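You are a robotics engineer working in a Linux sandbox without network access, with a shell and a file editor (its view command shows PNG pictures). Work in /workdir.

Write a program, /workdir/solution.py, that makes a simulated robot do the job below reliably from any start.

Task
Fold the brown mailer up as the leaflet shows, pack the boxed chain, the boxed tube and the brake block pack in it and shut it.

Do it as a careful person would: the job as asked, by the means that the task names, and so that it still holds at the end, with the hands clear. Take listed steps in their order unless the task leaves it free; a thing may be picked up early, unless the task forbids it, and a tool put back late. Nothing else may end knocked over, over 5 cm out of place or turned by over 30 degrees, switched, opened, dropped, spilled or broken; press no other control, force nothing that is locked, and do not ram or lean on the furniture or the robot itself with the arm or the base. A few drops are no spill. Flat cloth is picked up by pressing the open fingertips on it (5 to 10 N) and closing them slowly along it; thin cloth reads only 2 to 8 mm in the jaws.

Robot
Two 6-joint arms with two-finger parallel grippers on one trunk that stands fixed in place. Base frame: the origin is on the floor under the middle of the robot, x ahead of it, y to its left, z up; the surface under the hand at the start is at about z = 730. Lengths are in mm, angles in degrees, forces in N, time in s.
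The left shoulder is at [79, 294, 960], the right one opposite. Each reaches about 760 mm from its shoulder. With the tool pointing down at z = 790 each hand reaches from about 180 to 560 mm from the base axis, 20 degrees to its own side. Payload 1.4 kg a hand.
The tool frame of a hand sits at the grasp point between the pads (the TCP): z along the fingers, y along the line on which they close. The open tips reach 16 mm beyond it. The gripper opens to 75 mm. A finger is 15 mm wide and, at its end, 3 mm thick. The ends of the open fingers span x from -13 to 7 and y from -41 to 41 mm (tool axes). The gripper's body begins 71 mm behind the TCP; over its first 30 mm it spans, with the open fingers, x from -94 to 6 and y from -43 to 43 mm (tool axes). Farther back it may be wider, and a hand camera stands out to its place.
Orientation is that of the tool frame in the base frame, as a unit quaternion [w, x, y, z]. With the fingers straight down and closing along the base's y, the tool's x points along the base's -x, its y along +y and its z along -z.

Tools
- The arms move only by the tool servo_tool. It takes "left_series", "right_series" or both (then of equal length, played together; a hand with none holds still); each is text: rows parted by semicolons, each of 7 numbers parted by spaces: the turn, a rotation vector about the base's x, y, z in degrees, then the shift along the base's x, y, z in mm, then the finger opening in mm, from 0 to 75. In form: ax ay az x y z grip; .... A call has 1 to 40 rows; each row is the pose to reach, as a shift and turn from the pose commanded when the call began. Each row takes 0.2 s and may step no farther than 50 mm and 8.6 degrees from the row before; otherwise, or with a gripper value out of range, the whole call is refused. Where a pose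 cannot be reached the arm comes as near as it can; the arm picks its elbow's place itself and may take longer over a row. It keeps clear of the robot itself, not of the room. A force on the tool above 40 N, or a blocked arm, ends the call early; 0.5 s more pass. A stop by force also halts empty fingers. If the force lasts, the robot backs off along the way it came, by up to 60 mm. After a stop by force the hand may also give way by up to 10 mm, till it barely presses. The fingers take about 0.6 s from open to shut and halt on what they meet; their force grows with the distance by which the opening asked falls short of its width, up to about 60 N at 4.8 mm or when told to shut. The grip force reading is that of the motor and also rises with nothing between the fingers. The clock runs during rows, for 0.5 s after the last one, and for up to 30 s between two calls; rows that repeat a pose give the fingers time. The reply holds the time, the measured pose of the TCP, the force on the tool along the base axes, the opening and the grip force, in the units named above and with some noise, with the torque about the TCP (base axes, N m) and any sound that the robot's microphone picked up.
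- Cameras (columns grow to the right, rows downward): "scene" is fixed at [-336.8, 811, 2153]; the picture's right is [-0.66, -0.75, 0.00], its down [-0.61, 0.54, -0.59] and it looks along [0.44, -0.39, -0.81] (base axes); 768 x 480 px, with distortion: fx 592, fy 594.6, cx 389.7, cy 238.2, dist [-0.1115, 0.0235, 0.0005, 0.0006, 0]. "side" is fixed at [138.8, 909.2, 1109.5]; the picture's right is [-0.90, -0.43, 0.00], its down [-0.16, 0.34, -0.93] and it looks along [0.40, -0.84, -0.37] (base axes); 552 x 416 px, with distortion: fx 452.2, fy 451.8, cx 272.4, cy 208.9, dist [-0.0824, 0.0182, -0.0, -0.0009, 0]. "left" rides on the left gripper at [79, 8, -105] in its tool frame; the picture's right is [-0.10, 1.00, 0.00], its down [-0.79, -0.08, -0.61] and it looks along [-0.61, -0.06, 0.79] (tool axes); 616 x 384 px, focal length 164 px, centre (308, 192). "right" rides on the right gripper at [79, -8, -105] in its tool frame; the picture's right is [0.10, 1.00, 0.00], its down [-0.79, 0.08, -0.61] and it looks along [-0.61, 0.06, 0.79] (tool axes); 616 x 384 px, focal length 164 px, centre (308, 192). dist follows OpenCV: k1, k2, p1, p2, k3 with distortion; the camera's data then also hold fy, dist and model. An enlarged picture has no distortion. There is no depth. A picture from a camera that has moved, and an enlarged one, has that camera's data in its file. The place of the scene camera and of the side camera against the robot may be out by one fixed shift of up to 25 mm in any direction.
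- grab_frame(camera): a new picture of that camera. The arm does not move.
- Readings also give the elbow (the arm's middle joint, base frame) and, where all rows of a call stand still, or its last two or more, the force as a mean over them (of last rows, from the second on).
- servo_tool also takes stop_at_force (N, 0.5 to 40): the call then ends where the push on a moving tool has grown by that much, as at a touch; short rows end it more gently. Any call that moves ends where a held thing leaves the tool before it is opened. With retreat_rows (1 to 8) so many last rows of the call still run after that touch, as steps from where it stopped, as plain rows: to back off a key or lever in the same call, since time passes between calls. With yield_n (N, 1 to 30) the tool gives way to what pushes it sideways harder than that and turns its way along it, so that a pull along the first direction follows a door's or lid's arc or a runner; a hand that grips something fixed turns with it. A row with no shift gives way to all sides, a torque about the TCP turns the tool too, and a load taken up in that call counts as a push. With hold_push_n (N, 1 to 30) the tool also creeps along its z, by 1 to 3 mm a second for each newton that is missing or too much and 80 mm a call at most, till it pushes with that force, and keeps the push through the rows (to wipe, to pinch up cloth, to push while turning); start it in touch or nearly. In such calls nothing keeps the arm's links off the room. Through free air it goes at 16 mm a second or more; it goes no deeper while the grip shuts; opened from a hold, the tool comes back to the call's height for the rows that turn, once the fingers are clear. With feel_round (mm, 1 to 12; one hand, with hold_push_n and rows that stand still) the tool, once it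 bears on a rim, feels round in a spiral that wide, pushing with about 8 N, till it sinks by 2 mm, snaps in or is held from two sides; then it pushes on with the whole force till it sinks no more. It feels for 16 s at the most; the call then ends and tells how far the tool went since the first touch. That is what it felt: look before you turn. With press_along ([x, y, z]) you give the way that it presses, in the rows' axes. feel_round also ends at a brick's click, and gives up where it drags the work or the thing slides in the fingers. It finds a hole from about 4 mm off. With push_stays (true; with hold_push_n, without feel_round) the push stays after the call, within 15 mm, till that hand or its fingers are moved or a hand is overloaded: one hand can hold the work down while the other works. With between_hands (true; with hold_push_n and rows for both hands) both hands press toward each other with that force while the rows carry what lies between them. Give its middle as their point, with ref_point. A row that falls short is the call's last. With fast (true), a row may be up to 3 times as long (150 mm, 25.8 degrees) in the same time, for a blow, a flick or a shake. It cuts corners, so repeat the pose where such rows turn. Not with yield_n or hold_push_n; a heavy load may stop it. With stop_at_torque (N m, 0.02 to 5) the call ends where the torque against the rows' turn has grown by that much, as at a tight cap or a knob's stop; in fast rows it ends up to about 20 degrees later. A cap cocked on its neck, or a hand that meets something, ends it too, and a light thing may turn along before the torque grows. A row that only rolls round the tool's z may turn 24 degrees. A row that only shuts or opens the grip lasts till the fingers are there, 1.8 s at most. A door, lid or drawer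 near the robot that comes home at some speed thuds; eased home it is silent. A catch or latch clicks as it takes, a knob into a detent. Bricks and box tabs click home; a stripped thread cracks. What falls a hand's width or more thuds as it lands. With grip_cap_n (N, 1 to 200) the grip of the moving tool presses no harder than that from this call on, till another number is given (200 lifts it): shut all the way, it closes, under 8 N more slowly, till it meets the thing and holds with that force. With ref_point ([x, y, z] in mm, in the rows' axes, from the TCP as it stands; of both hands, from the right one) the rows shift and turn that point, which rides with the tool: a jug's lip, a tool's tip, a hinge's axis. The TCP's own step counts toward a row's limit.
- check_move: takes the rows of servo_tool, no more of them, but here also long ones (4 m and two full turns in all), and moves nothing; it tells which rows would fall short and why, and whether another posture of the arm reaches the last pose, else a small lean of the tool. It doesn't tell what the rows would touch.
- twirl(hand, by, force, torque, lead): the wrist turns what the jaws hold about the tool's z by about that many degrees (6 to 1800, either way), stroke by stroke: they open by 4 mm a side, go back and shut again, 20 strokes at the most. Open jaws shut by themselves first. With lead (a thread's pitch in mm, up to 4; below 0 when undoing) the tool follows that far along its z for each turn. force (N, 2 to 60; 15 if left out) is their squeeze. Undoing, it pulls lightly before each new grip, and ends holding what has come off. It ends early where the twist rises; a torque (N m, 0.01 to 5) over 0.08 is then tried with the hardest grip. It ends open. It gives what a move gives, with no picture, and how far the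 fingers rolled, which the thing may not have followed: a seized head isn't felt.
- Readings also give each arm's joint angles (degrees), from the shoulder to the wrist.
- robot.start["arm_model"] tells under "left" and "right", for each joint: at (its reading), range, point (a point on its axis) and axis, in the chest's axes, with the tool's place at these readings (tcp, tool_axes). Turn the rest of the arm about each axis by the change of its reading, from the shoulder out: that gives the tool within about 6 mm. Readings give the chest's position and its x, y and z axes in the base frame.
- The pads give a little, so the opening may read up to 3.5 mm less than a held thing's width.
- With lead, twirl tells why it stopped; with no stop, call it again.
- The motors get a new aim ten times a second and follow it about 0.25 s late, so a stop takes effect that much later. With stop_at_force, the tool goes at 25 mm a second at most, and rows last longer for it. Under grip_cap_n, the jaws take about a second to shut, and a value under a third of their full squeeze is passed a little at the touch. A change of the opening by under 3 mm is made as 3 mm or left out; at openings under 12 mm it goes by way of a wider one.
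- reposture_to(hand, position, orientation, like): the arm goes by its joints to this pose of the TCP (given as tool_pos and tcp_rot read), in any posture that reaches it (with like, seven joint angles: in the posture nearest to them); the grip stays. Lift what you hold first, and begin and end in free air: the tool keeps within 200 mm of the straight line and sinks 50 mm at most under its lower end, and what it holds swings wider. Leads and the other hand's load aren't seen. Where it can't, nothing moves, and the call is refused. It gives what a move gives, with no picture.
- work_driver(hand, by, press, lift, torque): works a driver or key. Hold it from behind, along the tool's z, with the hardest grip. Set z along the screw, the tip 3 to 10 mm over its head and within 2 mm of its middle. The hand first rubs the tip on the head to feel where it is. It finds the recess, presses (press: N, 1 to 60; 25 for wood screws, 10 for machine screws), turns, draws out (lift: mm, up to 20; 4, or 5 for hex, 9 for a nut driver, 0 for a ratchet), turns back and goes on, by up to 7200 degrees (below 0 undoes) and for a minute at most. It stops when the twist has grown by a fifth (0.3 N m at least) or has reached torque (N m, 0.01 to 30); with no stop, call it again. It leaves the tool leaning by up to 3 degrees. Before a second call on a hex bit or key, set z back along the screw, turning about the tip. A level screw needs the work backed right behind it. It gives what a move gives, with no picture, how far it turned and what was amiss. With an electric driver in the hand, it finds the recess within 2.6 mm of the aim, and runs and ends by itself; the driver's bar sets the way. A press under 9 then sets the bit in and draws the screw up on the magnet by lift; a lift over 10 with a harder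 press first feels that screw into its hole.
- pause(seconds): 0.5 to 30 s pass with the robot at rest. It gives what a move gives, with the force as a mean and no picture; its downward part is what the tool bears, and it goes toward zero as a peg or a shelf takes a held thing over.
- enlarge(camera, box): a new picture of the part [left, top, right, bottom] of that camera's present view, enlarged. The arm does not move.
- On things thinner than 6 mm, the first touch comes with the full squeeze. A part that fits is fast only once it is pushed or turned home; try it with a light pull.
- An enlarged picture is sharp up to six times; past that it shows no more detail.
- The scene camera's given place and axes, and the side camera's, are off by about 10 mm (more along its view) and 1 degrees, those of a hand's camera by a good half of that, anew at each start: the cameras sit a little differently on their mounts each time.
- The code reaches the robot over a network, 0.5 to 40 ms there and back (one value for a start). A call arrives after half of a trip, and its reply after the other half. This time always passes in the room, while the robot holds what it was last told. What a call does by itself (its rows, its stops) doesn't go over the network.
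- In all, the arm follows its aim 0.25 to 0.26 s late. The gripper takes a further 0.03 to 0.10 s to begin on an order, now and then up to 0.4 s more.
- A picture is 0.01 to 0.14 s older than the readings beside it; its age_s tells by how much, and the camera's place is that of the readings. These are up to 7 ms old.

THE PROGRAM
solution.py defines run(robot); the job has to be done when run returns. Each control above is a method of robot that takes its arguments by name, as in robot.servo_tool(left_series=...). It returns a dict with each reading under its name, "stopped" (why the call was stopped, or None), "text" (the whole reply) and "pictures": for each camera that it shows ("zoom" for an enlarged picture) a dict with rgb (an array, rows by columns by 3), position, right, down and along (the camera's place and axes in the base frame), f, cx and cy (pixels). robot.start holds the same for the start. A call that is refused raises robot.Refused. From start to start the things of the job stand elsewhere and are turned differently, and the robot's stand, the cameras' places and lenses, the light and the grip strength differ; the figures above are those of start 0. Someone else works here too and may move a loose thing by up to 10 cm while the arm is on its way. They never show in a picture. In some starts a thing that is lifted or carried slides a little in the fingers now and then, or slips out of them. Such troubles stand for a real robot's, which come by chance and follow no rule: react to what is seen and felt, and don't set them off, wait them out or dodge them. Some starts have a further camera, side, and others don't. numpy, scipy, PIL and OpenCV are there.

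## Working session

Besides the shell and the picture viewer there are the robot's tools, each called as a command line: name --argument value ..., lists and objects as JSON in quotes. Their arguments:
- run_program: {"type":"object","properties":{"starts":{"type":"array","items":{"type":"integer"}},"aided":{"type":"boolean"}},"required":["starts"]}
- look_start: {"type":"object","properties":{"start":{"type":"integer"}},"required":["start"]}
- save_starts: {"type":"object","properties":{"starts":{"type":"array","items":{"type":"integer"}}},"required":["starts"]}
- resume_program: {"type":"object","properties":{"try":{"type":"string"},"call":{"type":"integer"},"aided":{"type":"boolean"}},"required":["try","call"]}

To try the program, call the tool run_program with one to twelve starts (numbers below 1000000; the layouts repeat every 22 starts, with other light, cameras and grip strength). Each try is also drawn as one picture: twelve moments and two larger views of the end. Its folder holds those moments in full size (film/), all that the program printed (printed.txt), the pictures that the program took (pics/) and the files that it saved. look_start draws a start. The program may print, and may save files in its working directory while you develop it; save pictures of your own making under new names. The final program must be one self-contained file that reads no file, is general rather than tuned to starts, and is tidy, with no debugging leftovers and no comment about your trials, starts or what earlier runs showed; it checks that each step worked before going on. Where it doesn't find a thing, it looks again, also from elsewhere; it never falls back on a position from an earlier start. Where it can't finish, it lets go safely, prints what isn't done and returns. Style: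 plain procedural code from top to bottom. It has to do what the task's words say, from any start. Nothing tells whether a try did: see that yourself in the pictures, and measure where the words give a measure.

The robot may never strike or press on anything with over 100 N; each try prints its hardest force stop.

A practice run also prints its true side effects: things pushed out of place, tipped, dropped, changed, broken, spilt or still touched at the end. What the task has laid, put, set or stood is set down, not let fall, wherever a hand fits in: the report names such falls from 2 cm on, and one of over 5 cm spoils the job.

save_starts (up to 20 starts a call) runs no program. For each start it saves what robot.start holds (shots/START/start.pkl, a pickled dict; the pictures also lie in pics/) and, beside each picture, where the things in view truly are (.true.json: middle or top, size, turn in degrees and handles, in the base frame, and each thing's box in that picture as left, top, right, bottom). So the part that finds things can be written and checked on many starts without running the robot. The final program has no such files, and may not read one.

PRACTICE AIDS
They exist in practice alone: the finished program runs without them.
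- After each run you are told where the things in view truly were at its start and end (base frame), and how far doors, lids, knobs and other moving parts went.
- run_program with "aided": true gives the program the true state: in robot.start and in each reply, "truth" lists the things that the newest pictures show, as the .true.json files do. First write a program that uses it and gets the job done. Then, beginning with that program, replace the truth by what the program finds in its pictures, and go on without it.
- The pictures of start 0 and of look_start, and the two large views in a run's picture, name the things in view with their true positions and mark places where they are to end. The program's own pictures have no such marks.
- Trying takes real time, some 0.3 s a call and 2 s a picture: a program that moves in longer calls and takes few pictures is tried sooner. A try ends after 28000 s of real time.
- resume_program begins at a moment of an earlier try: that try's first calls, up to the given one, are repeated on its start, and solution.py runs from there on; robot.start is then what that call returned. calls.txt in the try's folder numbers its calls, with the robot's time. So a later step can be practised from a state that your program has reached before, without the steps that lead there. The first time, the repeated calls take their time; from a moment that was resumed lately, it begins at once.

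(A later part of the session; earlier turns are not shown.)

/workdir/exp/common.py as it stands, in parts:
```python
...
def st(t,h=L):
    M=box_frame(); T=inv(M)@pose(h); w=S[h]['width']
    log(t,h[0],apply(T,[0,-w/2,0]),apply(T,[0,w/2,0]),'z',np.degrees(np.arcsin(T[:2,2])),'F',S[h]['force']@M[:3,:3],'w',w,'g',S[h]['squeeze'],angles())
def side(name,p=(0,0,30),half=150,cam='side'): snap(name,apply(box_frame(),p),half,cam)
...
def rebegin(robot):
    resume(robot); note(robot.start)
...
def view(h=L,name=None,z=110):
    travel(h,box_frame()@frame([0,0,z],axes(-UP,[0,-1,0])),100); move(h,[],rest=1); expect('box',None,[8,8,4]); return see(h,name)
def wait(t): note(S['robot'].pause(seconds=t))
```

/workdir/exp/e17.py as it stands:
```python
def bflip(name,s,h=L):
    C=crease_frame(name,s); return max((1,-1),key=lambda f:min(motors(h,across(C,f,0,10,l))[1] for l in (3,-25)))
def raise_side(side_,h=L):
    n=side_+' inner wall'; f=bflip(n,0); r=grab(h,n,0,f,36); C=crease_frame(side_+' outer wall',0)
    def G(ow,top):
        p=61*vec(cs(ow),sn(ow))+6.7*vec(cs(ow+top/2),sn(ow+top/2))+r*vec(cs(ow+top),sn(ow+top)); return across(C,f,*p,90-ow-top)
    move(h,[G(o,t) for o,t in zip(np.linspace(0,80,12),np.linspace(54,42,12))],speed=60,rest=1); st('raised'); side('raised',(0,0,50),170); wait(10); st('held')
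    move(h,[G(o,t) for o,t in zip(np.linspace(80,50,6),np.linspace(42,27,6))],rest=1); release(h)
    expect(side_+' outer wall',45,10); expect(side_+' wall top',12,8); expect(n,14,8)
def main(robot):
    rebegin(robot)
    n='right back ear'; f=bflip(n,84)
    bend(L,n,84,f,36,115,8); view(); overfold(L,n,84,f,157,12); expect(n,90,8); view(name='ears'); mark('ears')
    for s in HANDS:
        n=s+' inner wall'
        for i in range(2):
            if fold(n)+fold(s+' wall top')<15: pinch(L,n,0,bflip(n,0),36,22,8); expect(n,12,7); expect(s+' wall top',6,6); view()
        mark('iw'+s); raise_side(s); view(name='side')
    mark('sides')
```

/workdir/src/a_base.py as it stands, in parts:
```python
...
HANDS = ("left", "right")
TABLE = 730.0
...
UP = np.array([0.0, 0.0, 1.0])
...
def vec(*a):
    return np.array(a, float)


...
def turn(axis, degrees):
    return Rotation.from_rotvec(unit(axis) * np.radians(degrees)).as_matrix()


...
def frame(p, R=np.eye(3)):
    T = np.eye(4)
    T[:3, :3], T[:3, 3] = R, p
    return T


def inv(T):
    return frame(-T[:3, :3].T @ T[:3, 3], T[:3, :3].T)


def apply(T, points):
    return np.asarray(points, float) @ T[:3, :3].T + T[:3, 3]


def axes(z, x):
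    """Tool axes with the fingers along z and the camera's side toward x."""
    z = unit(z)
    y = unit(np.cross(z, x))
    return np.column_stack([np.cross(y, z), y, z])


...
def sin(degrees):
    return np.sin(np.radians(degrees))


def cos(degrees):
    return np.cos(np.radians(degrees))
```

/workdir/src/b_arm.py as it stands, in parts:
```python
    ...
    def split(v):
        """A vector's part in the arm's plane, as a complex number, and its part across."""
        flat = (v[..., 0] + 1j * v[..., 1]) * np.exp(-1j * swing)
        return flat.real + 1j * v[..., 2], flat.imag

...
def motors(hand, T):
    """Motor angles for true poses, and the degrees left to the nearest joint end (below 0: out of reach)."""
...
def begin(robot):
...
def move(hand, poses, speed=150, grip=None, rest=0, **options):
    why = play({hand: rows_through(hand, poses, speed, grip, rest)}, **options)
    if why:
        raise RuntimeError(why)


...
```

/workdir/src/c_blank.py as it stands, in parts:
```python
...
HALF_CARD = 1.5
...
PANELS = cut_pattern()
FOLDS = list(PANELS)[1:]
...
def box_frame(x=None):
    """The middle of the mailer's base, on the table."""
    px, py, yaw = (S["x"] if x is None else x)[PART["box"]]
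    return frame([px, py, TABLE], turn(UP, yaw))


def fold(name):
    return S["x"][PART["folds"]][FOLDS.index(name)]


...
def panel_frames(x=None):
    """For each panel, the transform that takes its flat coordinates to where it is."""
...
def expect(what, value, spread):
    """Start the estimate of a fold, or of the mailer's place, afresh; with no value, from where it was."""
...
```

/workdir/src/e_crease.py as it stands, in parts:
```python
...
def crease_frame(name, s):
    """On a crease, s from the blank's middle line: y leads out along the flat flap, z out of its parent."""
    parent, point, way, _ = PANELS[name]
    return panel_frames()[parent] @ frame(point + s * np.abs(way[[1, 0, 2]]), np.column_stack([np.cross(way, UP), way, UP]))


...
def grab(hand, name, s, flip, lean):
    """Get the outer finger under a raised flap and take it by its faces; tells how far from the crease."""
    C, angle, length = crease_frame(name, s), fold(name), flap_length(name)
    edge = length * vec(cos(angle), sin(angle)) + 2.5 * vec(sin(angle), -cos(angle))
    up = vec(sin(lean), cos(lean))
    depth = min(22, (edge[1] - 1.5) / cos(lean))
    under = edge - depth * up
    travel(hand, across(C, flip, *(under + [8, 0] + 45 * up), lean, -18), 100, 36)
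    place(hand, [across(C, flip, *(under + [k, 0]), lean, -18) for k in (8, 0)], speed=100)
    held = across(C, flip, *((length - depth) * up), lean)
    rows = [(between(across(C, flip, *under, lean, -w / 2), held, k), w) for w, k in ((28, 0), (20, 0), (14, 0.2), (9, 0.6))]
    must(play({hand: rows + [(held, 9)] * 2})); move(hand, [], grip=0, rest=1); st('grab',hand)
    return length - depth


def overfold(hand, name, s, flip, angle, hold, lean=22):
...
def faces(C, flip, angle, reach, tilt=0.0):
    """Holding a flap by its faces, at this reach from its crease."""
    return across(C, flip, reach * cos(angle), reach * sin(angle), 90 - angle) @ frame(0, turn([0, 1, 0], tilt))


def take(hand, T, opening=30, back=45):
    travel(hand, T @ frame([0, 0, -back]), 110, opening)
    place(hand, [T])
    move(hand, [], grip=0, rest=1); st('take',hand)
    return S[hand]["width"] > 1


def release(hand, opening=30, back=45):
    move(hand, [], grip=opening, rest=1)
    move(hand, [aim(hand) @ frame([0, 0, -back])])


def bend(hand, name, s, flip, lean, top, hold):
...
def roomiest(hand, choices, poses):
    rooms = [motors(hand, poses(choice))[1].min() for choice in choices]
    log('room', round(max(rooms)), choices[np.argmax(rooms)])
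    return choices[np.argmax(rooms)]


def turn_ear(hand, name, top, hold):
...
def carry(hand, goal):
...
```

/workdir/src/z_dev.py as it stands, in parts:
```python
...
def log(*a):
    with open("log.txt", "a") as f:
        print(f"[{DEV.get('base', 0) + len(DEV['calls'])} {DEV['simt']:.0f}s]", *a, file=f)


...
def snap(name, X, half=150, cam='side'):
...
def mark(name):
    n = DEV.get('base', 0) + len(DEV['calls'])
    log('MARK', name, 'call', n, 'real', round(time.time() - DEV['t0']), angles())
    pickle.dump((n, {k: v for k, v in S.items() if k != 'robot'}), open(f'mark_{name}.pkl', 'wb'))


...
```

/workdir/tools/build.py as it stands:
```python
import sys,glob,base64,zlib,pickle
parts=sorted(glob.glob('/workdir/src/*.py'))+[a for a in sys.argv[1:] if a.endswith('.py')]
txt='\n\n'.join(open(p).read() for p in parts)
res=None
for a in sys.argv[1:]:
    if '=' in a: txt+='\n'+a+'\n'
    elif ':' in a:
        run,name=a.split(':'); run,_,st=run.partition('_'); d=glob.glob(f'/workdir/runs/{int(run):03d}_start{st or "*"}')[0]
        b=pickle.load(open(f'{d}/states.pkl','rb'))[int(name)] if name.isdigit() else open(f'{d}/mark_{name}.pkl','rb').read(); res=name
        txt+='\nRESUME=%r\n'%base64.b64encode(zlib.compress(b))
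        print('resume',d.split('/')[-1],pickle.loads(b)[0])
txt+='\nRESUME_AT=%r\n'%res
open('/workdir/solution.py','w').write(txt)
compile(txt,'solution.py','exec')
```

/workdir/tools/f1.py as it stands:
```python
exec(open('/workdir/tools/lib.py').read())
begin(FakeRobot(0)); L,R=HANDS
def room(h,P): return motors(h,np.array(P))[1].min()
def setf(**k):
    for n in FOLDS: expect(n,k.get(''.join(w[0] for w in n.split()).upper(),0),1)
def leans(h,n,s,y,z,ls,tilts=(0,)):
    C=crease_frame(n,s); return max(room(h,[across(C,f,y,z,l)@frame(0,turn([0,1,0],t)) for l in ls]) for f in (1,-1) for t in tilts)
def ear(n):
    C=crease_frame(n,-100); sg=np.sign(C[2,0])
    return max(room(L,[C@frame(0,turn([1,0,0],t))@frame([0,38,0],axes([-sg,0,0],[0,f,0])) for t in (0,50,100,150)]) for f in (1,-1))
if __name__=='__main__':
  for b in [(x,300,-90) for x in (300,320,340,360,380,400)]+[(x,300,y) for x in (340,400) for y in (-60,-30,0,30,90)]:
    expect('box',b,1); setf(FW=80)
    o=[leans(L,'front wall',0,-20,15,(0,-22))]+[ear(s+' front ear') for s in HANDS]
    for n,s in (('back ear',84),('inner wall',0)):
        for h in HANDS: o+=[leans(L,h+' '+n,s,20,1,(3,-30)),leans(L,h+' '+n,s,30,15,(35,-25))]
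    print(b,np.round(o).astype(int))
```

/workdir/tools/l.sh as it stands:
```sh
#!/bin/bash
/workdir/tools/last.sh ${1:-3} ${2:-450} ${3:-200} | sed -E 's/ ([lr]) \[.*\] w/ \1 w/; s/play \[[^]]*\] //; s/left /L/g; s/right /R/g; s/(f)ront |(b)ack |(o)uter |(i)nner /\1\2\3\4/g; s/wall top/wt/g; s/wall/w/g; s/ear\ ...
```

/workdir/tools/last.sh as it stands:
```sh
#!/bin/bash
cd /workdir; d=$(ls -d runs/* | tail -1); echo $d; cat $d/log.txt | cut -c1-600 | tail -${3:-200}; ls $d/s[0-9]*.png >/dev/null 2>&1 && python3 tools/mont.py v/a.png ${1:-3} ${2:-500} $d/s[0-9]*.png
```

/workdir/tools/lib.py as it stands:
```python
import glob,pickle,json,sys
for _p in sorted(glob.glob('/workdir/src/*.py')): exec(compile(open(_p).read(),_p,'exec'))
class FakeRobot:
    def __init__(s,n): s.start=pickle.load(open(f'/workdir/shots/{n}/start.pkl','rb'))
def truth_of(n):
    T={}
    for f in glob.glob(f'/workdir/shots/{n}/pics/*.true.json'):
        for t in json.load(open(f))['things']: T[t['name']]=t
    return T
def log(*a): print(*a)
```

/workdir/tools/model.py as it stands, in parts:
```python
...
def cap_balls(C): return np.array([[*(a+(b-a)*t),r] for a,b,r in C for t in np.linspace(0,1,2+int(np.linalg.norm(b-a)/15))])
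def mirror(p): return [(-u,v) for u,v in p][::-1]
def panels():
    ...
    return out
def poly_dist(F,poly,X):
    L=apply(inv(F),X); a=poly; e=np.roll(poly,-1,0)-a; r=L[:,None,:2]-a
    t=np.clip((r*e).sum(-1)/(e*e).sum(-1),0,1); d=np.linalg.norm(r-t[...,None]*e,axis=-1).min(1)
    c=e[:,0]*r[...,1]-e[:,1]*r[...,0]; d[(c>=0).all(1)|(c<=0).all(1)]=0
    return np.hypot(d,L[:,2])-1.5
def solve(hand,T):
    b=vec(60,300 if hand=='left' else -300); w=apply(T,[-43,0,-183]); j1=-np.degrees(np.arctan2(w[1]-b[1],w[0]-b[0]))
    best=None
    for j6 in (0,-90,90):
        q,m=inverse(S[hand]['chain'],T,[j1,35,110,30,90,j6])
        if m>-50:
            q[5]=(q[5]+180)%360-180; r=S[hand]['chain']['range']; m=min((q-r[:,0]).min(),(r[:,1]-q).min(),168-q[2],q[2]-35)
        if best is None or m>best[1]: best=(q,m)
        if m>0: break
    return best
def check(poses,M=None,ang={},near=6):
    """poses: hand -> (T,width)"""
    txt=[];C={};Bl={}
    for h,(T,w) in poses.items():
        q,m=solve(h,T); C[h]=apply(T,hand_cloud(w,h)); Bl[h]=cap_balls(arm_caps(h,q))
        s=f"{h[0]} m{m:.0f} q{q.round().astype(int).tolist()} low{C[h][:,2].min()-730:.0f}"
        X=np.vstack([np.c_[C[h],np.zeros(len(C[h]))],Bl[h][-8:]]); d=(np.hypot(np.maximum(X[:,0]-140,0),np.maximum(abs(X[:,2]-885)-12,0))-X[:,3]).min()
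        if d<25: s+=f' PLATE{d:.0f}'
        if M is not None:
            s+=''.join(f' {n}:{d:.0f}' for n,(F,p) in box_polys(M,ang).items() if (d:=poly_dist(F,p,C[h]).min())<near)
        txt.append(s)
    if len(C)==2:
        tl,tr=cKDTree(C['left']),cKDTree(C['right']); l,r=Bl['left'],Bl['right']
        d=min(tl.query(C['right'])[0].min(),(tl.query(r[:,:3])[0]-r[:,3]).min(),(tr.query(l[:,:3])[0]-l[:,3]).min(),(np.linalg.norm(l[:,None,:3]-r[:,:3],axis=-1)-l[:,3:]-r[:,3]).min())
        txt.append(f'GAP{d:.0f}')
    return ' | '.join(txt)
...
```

View /workdir/v/a.png

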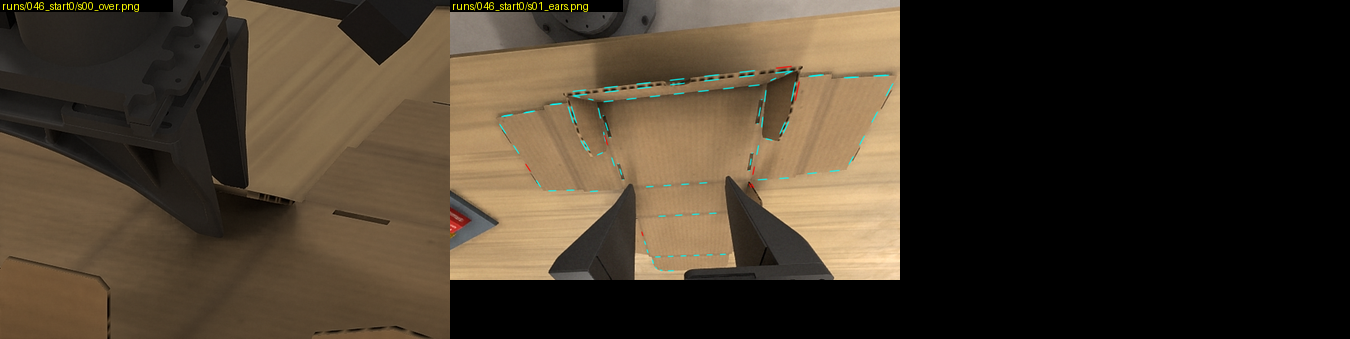

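```bash
cd /workdir && cat >> src/e_crease.py <<'E'


def tip_over(hand, side, angle, hold):
    """Tip the blank by its front wall, so that the table bends the flaps on that side."""
    s, B = (-1 if side == "left" else 1), box_frame()
    angles = np.linspace(0, angle, 12)
    pivot = B @ frame([s * 98.3, 0, HALF_CARD])
    def poses(choice):
        u, flip, tilt = choice
        C = crease_frame("front wall", -s * u)
        return [faces(C, flip, fold("front wall"), 36, tilt * s * flip)] + [
            pivot @ frame(0, turn([0, s, 0], a)) @ inv(pivot) @ faces(C, flip, 90, 36, tilt * s * flip) for a in angles]
    path = poses(roomiest(hand, [(0, f, -20) for f in (1, -1)], poses))
    log([(inv(B)@T)[:3,2] for T in (path[0],path[-1])])
    take(hand, path[0])
    move(hand, path, rest=1); st('tipped',hand); snap('tip',apply(B,[0,50,60]),220)
    wait(hold)
    move(hand, path[::-1], rest=1)
    release(hand)
    expect(side + " outer wall", 0.5 * angle, 8)
    expect(side + " lid wing", 0.3 * angle, 10)
E
python3 - <<'E'
p='/workdir/exp/e17.py'; t=open(p).read()
t=t[:t.index('def main')]+'''def main(robot):
    rebegin(robot)
    for s in HANDS:
        tip_over(L,s,65,8); expect(s+' wall top',2,4); expect(s+' inner wall',2,4); expect('back wall',2,4); expect('lid',2,4)
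        if s=='right': expect('right back ear',28,10)
        view(name='tipped')
    mark('tipped')
    n='right back ear'; f=bflip(n,84); bend(L,n,84,f,30,115,8); view(); overfold(L,n,84,f,157,12); expect(n,90,8); view(); mark('ears')
    for s in HANDS:
        raise_side(s); view(name='side')
    mark('sides')
'''
t=t.replace('grab(h,n,0,f,36)','grab(h,n,0,f,30+fold(side_+" outer wall")+fold(side_+" wall top"))').replace('np.linspace(0,80,12),np.linspace(54,42,12)','np.linspace(fold(side_+" outer wall"),80,12),np.linspace(60-fold(side_+" outer wall"),42,12)')
open(p,'w').write(t)
p='/workdir/src/e_crease.py'; t=open(p).read()
t=t.replace("depth = min(22, (edge[1] - 1.5) / cos(lean))","depth = min(22, (apply(C, [0, *edge])[2] - TABLE - 3) / cos(lean))")
open(p,'w').write(t)
E
python3 - <<'E'
exec(open('/workdir/tools/f1.py').read().split("if __name__")[0])
expect('box',(345,300,-90),1); setf(FW=80); B=box_frame()
for s in (-1,1):
  for f in (1,-1): print(s,f,(inv(B)@faces(crease_frame('front wall',0),f,90,36,-20*s*f))[:3,2])
E
```

```text
-1 1 [-0.3  0.  -0.9]
-1 -1 [-0.3  0.  -0.9]
1 1 [ 0.3  0.  -0.9]
1 -1 [ 0.3  0.  -0.9]
```

```bash
cd /workdir && sed -i '/log(\[(inv(B)@T)/d' src/e_crease.py && python3 tools/build.py exp/common.py exp/e17.py 45:176
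```

```text
resume 045_start0 176
```

resume_program --try "045_start0" --call 176 --aided true

```text
start 0: the program ran to its end; ended at 621 s after 81 calls; force stops 0; side effects: none; picture: runs/047_start0/film.png
truly, at the start (base frame, mm): brown mailer middle [407.0, 270.0, 731.0], turned -61.0 degrees; boxed chain middle [454.0, -181.0, 749.0], turned -156.0 degrees; brown mailer inside top [410.0, 272.0, 733.0], turned -61.0 degrees; boxed tube middle [486.0, -257.0, 755.0], turned -159.0 degrees; brake block pack middle [424.0, -111.0, 748.0], turned -157.0 degrees; brown mailer front wall middle [329.0, 226.0, 731.0], turned to 0.0 degrees (shut 90.0, open 0.0); brown mailer right front ear middle [389.0, 121.0, 731.0], turned to -0.0 degrees (shut 90.0, open 0.0); bicycle spares board middle [455.0, -183.0, 734.0], turned -157.0 degrees; brown mailer right outer wall middle [470.0, 157.0, 731.0], turned to -0.0 degrees (shut 90.0, open 0.0); brown mailer left front ear middle [271.0, 333.0, 731.0], turned to -0.0 degrees (shut 90.0, open 0.0); brown mailer right wall top middle [486.0, 127.0, 731.0], turned to 0.0 degrees (shut 90.0, open 0.0); brown mailer back wall middle [485.0, 313.0, 731.0], turned to -0.0 degrees (shut 90.0, open 0.0); brown mailer right inner wall middle [502.0, 98.0, 731.0], turned to 0.0 degrees (shut 90.0, open 0.0); brown mailer left outer wall middle [344.0, 382.0, 731.0], turned to -0.0 degrees (shut 90.0, open 0.0); brown mailer right back ear middle [543.0, 207.0, 731.0], turned to 0.0 degrees (shut 90.0, open 0.0); brown mailer left wall top middle [328.0, 412.0, 731.0], turned to 0.0 degrees (shut 90.0, open 0.0)
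truly, at the end (base frame, mm): brown mailer middle [338.0, 297.0, 732.0], turned -87.0 degrees; boxed chain middle [454.0, -181.0, 749.0], turned -156.0 degrees; brown mailer inside top [342.0, 297.0, 733.0], turned -87.0 degrees; boxed tube middle [486.0, -257.0, 755.0], turned -159.0 degrees; brake block pack middle [424.0, -111.0, 748.0], turned -157.0 degrees; brown mailer front wall middle [273.0, 294.0, 761.0], turned to 78.5 degrees (shut 90.0, open 0.0); brown mailer left front ear middle [294.0, 391.0, 765.0], turned to 88.9 degrees (shut 90.0, open 0.0); brown mailer right front ear middle [303.0, 200.0, 765.0], turned to 88.7 degrees (shut 90.0, open 0.0); brown mailer left outer wall middle [332.0, 416.0, 754.0], turned to 47.8 degrees (shut 90.0, open 0.0); brown mailer back wall middle [427.0, 301.0, 732.0], turned to -0.0 degrees (shut 90.0, open 0.0); brown mailer left wall top middle [331.0, 439.0, 779.0], turned to 1.2 degrees (shut 90.0, open 0.0); brown mailer left back ear middle [422.0, 396.0, 758.0], turned to 89.5 degrees (shut 90.0, open 0.0); brown mailer right outer wall middle [343.0, 179.0, 755.0], turned to 50.4 degrees (shut 90.0, open 0.0); brown mailer left inner wall middle [331.0, 458.0, 807.0], turned to 6.8 degrees (shut 90.0, open 0.0); brown mailer right wall top middle [344.0, 158.0, 781.0], turned to 1.4 degrees (shut 90.0, open 0.0); brown mailer right back ear middle [430.0, 208.0, 758.0], turned to 92.8 degrees (shut 90.0, open 0.0)
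truly, parts that move: brown mailer front wall turns from 90 (shut) to 0 (open) degrees: 0 at the start, 0 to 92.3 on the way, 78.5 at the end; brown mailer right front ear turns from 90 (shut) to 0 (open) degrees: -0 at the start, -0.3 to 148.6 on the way, 88.7 at the end; brown mailer right outer wall turns from 90 (shut) to 0 (open) degrees: -0 at the start, -0 to 90.1 on the way, 50.4 at the end; brown mailer left front ear turns from 90 (shut) to 0 (open) degrees: -0 at the start, -0.7 to 149.4 on the way, 88.9 at the end; brown mailer right wall top turns from 90 (shut) to 0 (open) degrees: 0 at the start, 0 to 14.1 on the way, 1.4 at the end; brown mailer back wall turns from 90 (shut) to 0 (open) degrees: -0 at the start, -0.1 to 6.9 on the way, -0 at the end; brown mailer right inner wall turns from 90 (shut) to 0 (open) degrees: 0 at the start, 0 to 15.4 on the way, 4.8 at the end; brown mailer left outer wall turns from 90 (shut) to 0 (open) degrees: -0 at the start, -0.1 to 88.6 on the way, 47.8 at the end
```

```bash
cd /workdir && tools/l.sh | grep -vE "placed|pressed|leaned|take"
```

```text
runs/047_start0
[176 437s] room 5 (0, -1, -20)
[181 447s] tipped l w 2.6 g 59.8 M342,358,828,-98,t66 BW=7 FW=92 LBE=90 LFE=89 LOW=64 RFE=89
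[190 464s] see tipped True 89/109 [338.9 299.5 -87.8] {fw:79, Lfe:90, Lbe:92, Low:36, Llid wing:7, Rfe:88} | M345,301,732,-88,t0 FW=78 LBE=90 LFE=89 LOW=34 RFE=89
[190 464s] room 4 (0, 1, -20)
[195 474s] tipped l w 2.5 g 60.2 M344,243,830,-77,t67 BW=7 FW=92 LBE=90 LFE=89 LOW=34 RFE=89 ROW=63
[203 492s] see tipped True 88/103 [337.9 298.7 -87.1] {fw:79, Lfe:90, Lbe:92, Low:36, Llid wing:7, Rfe:88, Rbe:24, Row:33, Rwt:1, Rlid wing:20} | M343,301,732,-87,t0 FW=78 LBE=90 LFE=89 LOW=34 RBE=26 RFE=88 ROW=34
[203 492s] MARK tipped call 203 real 201 M343,301,732,-87,t0 FW=78 LBE=90 LFE=89 LOW=34 RBE=26 RFE=88 ROW=34
[207 500s] STOPPED stopped in row 5 (Lhand):the held thing Lthe tool; the commanded pose is now the measured one
[209 502s] grab l w 2.3 g 34.4 M340,300,732,-87,t0 FW=78 LBE=90 RBE=59 RFE=88 ROW=32
[210 506s] bent l w 2.3 g 34.3 M340,305,734,-87,t1 FW=78 LBE=90 RBE=113 RFE=88 ROW=32
[217 522s] see None True 88/104 [339.6 296.4 -87.5] {fw:79, Lfe:89, Lbe:92, Low:35, Llid wing:6, Rfe:88, Rbe:66, Row:32, Rwt:2, Riw:2, Rlid wing:19} | M344,298,732,-88,t0 FW=78 LBE=90 LFE=88 LOW=33 RBE=66 RFE=88 ROW=32
[223 534s] over l w 26.0 g 0.2 M344,296,732,-88,t0 FW=78 LBE=90 RBE=156 RFE=88 ROW=32
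[226 550s] free l w 74.8 g 0.0 M344,297,732,-88,t0 FW=78 LBE=90 RBE=93 RFE=88 ROW=32
[229 552s] see None True 84/100 [339.8 296.5 -87.3] {fw:79, Lfe:89, Lbe:92, Low:35, Llid wing:6, Rfe:88, Rbe:90, Row:32, Rwt:3, Riw:3, Rlid wing:19} | M344,297,732,-88,t0 FW=78 LBE=90 LFE=88 LOW=33 RBE=93 RFE=88 ROW=32
[229 552s] MARK ears call 229 real 267 M344,297,732,-88,t0 FW=78 LBE=90 LFE=88 LOW=33 RBE=93 RFE=88 ROW=32
[234 561s] grab l w 2.1 g 60.7 M340,300,732,-88,t0 FW=78 LBE=90 LFE=88 LIW=13 LLW=5 LOW=35 LWT=11 RFE=88
[235 566s] raised l w 2.0 g 60.0 M342,301,732,-87,t1 FW=78 LBE=90 LFE=89 LIW=17 LLW=5 LOW=88 LWT=15 RBE=93 RFE=88 ROW=31
[237 577s] held l w 2.0 g 60.4 M342,302,732,-87,t1 FW=78 LBE=90 LFE=89 LIW=17 LLW=5 LOW=89 LWT=14 RBE=93 RFE=88 ROW=31
[243 584s] see side True 88/101 [337.4 301.2 -87.2] {fw:79, Lfe:89, Lbe:92, Low:50, Lwt:3, Liw:7, Llid wing:5, Rfe:88, Rbe:93, Row:31, Rwt:3, Riw:4, Rlid wing:19} | M341,302,732,-88,t0 FW=78 LBE=90 LFE=89 LIW=7 LOW=49 RBE=93 RFE=88 ROW=31
[248 598s] grab l w 2.3 g 24.1 M335,301,732,-87,t0 FW=78 LFE=89 RBE=93 RFE=88 RIW=13 ROW=32 RWT=12
[249 603s] raised l w 2.3 g 24.3 M337,300,733,-87,t1 FW=78 LBE=90 LFE=89 LOW=48 RBE=93 RFE=90 RIW=15 ROW=90 RWT=14
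[251 614s] held l w 2.3 g 23.9 M337,300,733,-87,t1 FW=78 LBE=90 LFE=89 LOW=48 RBE=93 RFE=90 RIW=15 ROW=90 RWT=14
[257 621s] see side True 91/108 [333.7 295.9 -87.2] {fw:79, Lfe:89, Lbe:91, Low:49, Lwt:2, Liw:8, Llid wing:5, Rfe:88, Rbe:93, Row:49, Rwt:3, Riw:5, Rlid wing:19} | M338,297,732,-87,t0 FW=78 LBE=90 LFE=89 LIW=7 LOW=48 RBE=93 RFE=89 ROW=50
[257 621s] MARK sides call 257 real 358 M338,297,732,-87,t0 FW=78 LBE=90 LFE=89 LIW=7 LOW=48 RBE=93 RFE=89 ROW=50
[257 621s] real time 358.2207074165344
```

View /workdir/v/a.png

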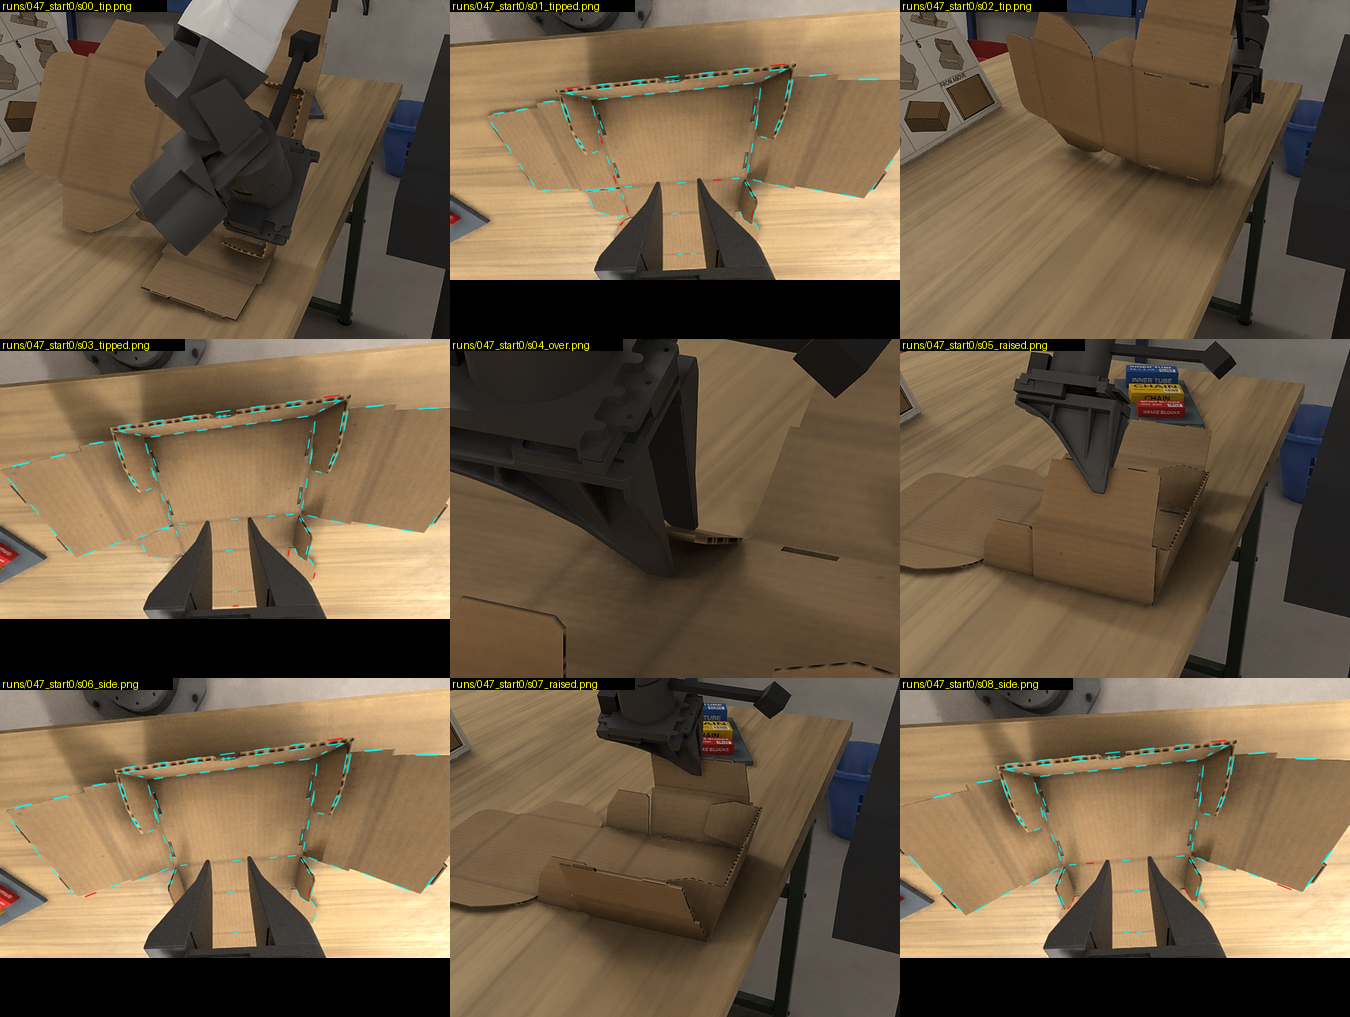

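```bash
cd /workdir
python3 - <<'E'
p='/workdir/tools/model.py'; t=open(p).read()
a=t.index('def mirror'); b=t.index('def poly_dist')
t=t[:a]+'''AB=lambda n:n.upper() if n in('lid','base') else ''.join(w[0] for w in n.split()).upper()
def setf(**k):
    for n in FOLDS: expect(n,k.get(AB(n),0),1)
def box_polys(M=None,ang=None): return {AB(n):(F,PANELS[n][3]) for n,F in panel_frames().items()}
'''+t[b:]
a=t.index('def solve'); b=t.index('def check')
t=t[:a]+'def solve(hand,T): return motors(hand,T)\n'+t[b:]
open(p,'w').write(t)
E
cat > src/f_walls.py <<'E'
# ---------------------------------------------------------------- putting the walls together
def beside(s, u, v, z, tilt, lean=0.0, shift=0.0):
    """Jaws across the wall on side s, tilted to the front and leaning outward; their middle lies shift outward of u."""
    R = turn([0, s, 0], lean) @ turn([1, 0, 0], tilt) @ axes(-UP, [0, -1, 0])
    return box_frame() @ frame([s * u, v, z], R) @ frame([0, -s * shift, 0])


def side_point(outer, top, reach):
    """Where the inner wall's outer face is, at this reach from its crease: distance from the middle and height."""
    way = outer + top
    return (vec(98.3, HALF_CARD) + 61 * vec(cos(outer), sin(outer)) + 6.7 * vec(cos(way - top / 2), sin(way - top / 2))
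            + reach * vec(cos(way), sin(way)) + HALF_CARD * vec(sin(way), -cos(way)))


def roll_rows(s, outer, tilt, v=-10, reach=40):
    """One finger wraps the side flap over the ears, while the other comes down outside it."""
    rows = []
    for a, top in zip(np.r_[np.linspace(outer, 90, 12), [90] * 20], np.r_[np.linspace(6, 45, 12), np.linspace(51, 172, 20)]):
        u, z = side_point(a, top, reach)
        u -= 3 * np.clip((190 - a - top) / 40, 0, 1)
        width = np.clip(100 + np.interp(top, [110, 140, 172], [25, 6, 1]) - u, 0, 60)
        rows.append((beside(s, u, v, z, tilt, np.interp(a + top, [50, 110], [22, 0]), width / 2), width))
    return rows
E
cat > tools/f2.py <<'E'
exec(open('/workdir/tools/lib.py').read()); exec(open('/workdir/tools/model.py').read())
begin(FakeRobot(0)); L,R=HANDS
def room(h,P): return motors(h,np.array(P))[1].min()
UPF=dict(FW=79,BW=90,LFE=89,RFE=89,LBE=90,RBE=90,LOW=49,ROW=49,LLW=19,RLW=19,LIW=6,RIW=6)
if __name__=='__main__':
  setf(**UPF)
  for x,y in ((340,130),(340,200),(400,130),(400,200),(450,130),(450,200)):
   for yaw in (-35,-50,-65):
    expect('box',(x,y,yaw),1)
    lo=[t for t in range(-60,60,5) if room(L,[beside(-1,95,80,35,t)])>3]
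    o=[lo[0],lo[-1]]+[room(R,[beside(1,95,14,32,t),beside(1,95,14,32,t)@frame([0,0,-40])]) for t in (38,45)]+[room(L,[T for T,w in roll_rows(-1,49,t)]) for t in (25,35)]+[room(R,[T for T,w in roll_rows(1,49,t)]) for t in (30,40)]+[room(L,[T for T,w in roll_rows(1,49,t)]) for t in (25,35)]+[room(R,[beside(1,0,0,10,t),beside(1,0,0,90,t)]) for t in (25,35)]
    print(x,y,yaw,np.round(o).astype(int))
  expect('box',(380,170,-50),1); M=box_frame(); ims=[]
  H=(beside(1,95,14,32,40),3); rows=roll_rows(-1,49,28)
  for i,(a,top) in ((0,(49,6)),(11,(90,45)),(18,(90,89)),(25,(90,134)),(31,(90,172))):
    setf(**dict(UPF,LOW=a,LWT=top/2,LIW=top/2)); P={L:rows[i],R:H}; print(check(P,M))
E
python3 tools/f2.py
```

```text
340 130 -35 [-60  55  60  50  -5  -8  37  55 -72 -74  45  62]
340 130 -50 [-50  55  53  43  -9 -12  62  49 -52 -46  44  61]
340 130 -65 [-35  55  49  40  -4 -12  47  35 -24  -1  41  56]
340 200 -35 [-55  55  43  54 -11 -12  17  42 -29 -25  13  39]
340 200 -50 [-45  40  53  59  -9 -15  43  60   0   5   9  36]
340 200 -65 [-35  45  57  58   2  -8  48  46  15  22  -1  28]
400 130 -35 [ -50   55   46   57    0    1   -2   32 -117 -115   29   50]
400 130 -50 [-35  55  57  55  -1  -6  44  61 -94 -85  28  49]
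400 130 -65 [-25  55  60  50   7  -2  55  49 -61 -44  25  45]
400 200 -35 [-45  55  23  38  -6  -9 -43  13 -78 -72 -29  23]
400 200 -50 [-30  55  36  49  -1  -9  25  46 -49 -35 -32  20]
400 200 -65 [-20  55  44  54  11   1  33  51   1  17 -39  11]
450 130 -35 [ -40   55   27   41    7    7  -58   -8 -157 -153    6   36]
450 130 -50 [ -25   55   42   53    8    2   19   43 -131 -119    6   35]
450 130 -65 [-15  55  51  61  17   8  41  58 -94 -74   0  31]
450 200 -35 [ -35   55  -21   16    2   -2  -87  -43 -121 -112  -58   -4]
450 200 -50 [-20  55  16  33   9   0 -18  29 -89 -72 -60  -9]
450 200 -65 [-15  55  28  41  21  10  14  38 -47 -23 -66 -26]
l m-7 q[-3, -33, 169, 10, 92, 41] low81 PLATE0 LIW:-1 | r m55 q[47, 51, 87, 3, 95, 5] low28 RFE:-1 RBE:-0 RLW:0 | GAP196
l m22 q[23, -2, 140, 29, 115, 61] low95 LIW:-1 | r m55 q[47, 51, 87, 3, 95, 5] low28 RFE:-1 RBE:-0 RLW:0 | GAP93
l m21 q[25, 5, 141, 21, 115, 62] low67 LIW:-1 | r m55 q[47, 51, 87, 3, 95, 5] low28 RFE:-1 RBE:-0 RLW:0 | GAP69
l m18 q[24, 11, 144, 12, 115, 62] low36 LIW:-1 LLW:-0 | r m55 q[47, 51, 87, 3, 95, 5] low28 RFE:-1 RBE:-0 RLW:0 | GAP65
l m15 q[24, 13, 147, 7, 115, 61] low21 LFE:4 LBE:6 LOW:1 LWT:1 LIW:-0 LLW:-0 | r m55 q[47, 51, 87, 3, 95, 5] low28 RFE:-1 RBE:-0 RLW:0 | GAP71
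```

```bash
cd /workdir; ls; wc -l src/*.py exp/*.py tools/*
```

```text
exp
old
pics
runs
shots
solution.py
src
start0
tools
v
   67 src/a_base.py
  194 src/b_arm.py
  112 src/c_blank.py
  186 src/d_see.py
  159 src/e_crease.py
   23 src/f_walls.py
  111 src/z_dev.py
   26 exp/common.py
   21 exp/e10.py
   16 exp/e11.py
    8 exp/e12.py
   21 exp/e13.py
   16 exp/e14.py
   33 exp/e15.py
   19 exp/e16.py
   20 exp/e17.py
   14 tools/build.py
   53 tools/dry.py
   17 tools/f1.py
   16 tools/f2.py
   49 tools/g1.py
   25 tools/g2.py
   14 tools/g3.py
   21 tools/geo.py
    2 tools/l.sh
    2 tools/last.sh
   14 tools/lay.py
   10 tools/lib.py
   86 tools/model.py
   12 tools/mont.py
   24 tools/rect.py
   23 tools/t1.py
   28 tools/t2.py
   12 tools/t3.py
   17 tools/t4.py
   11 tools/t5.py
    9 tools/t6.py
 1491 total
```

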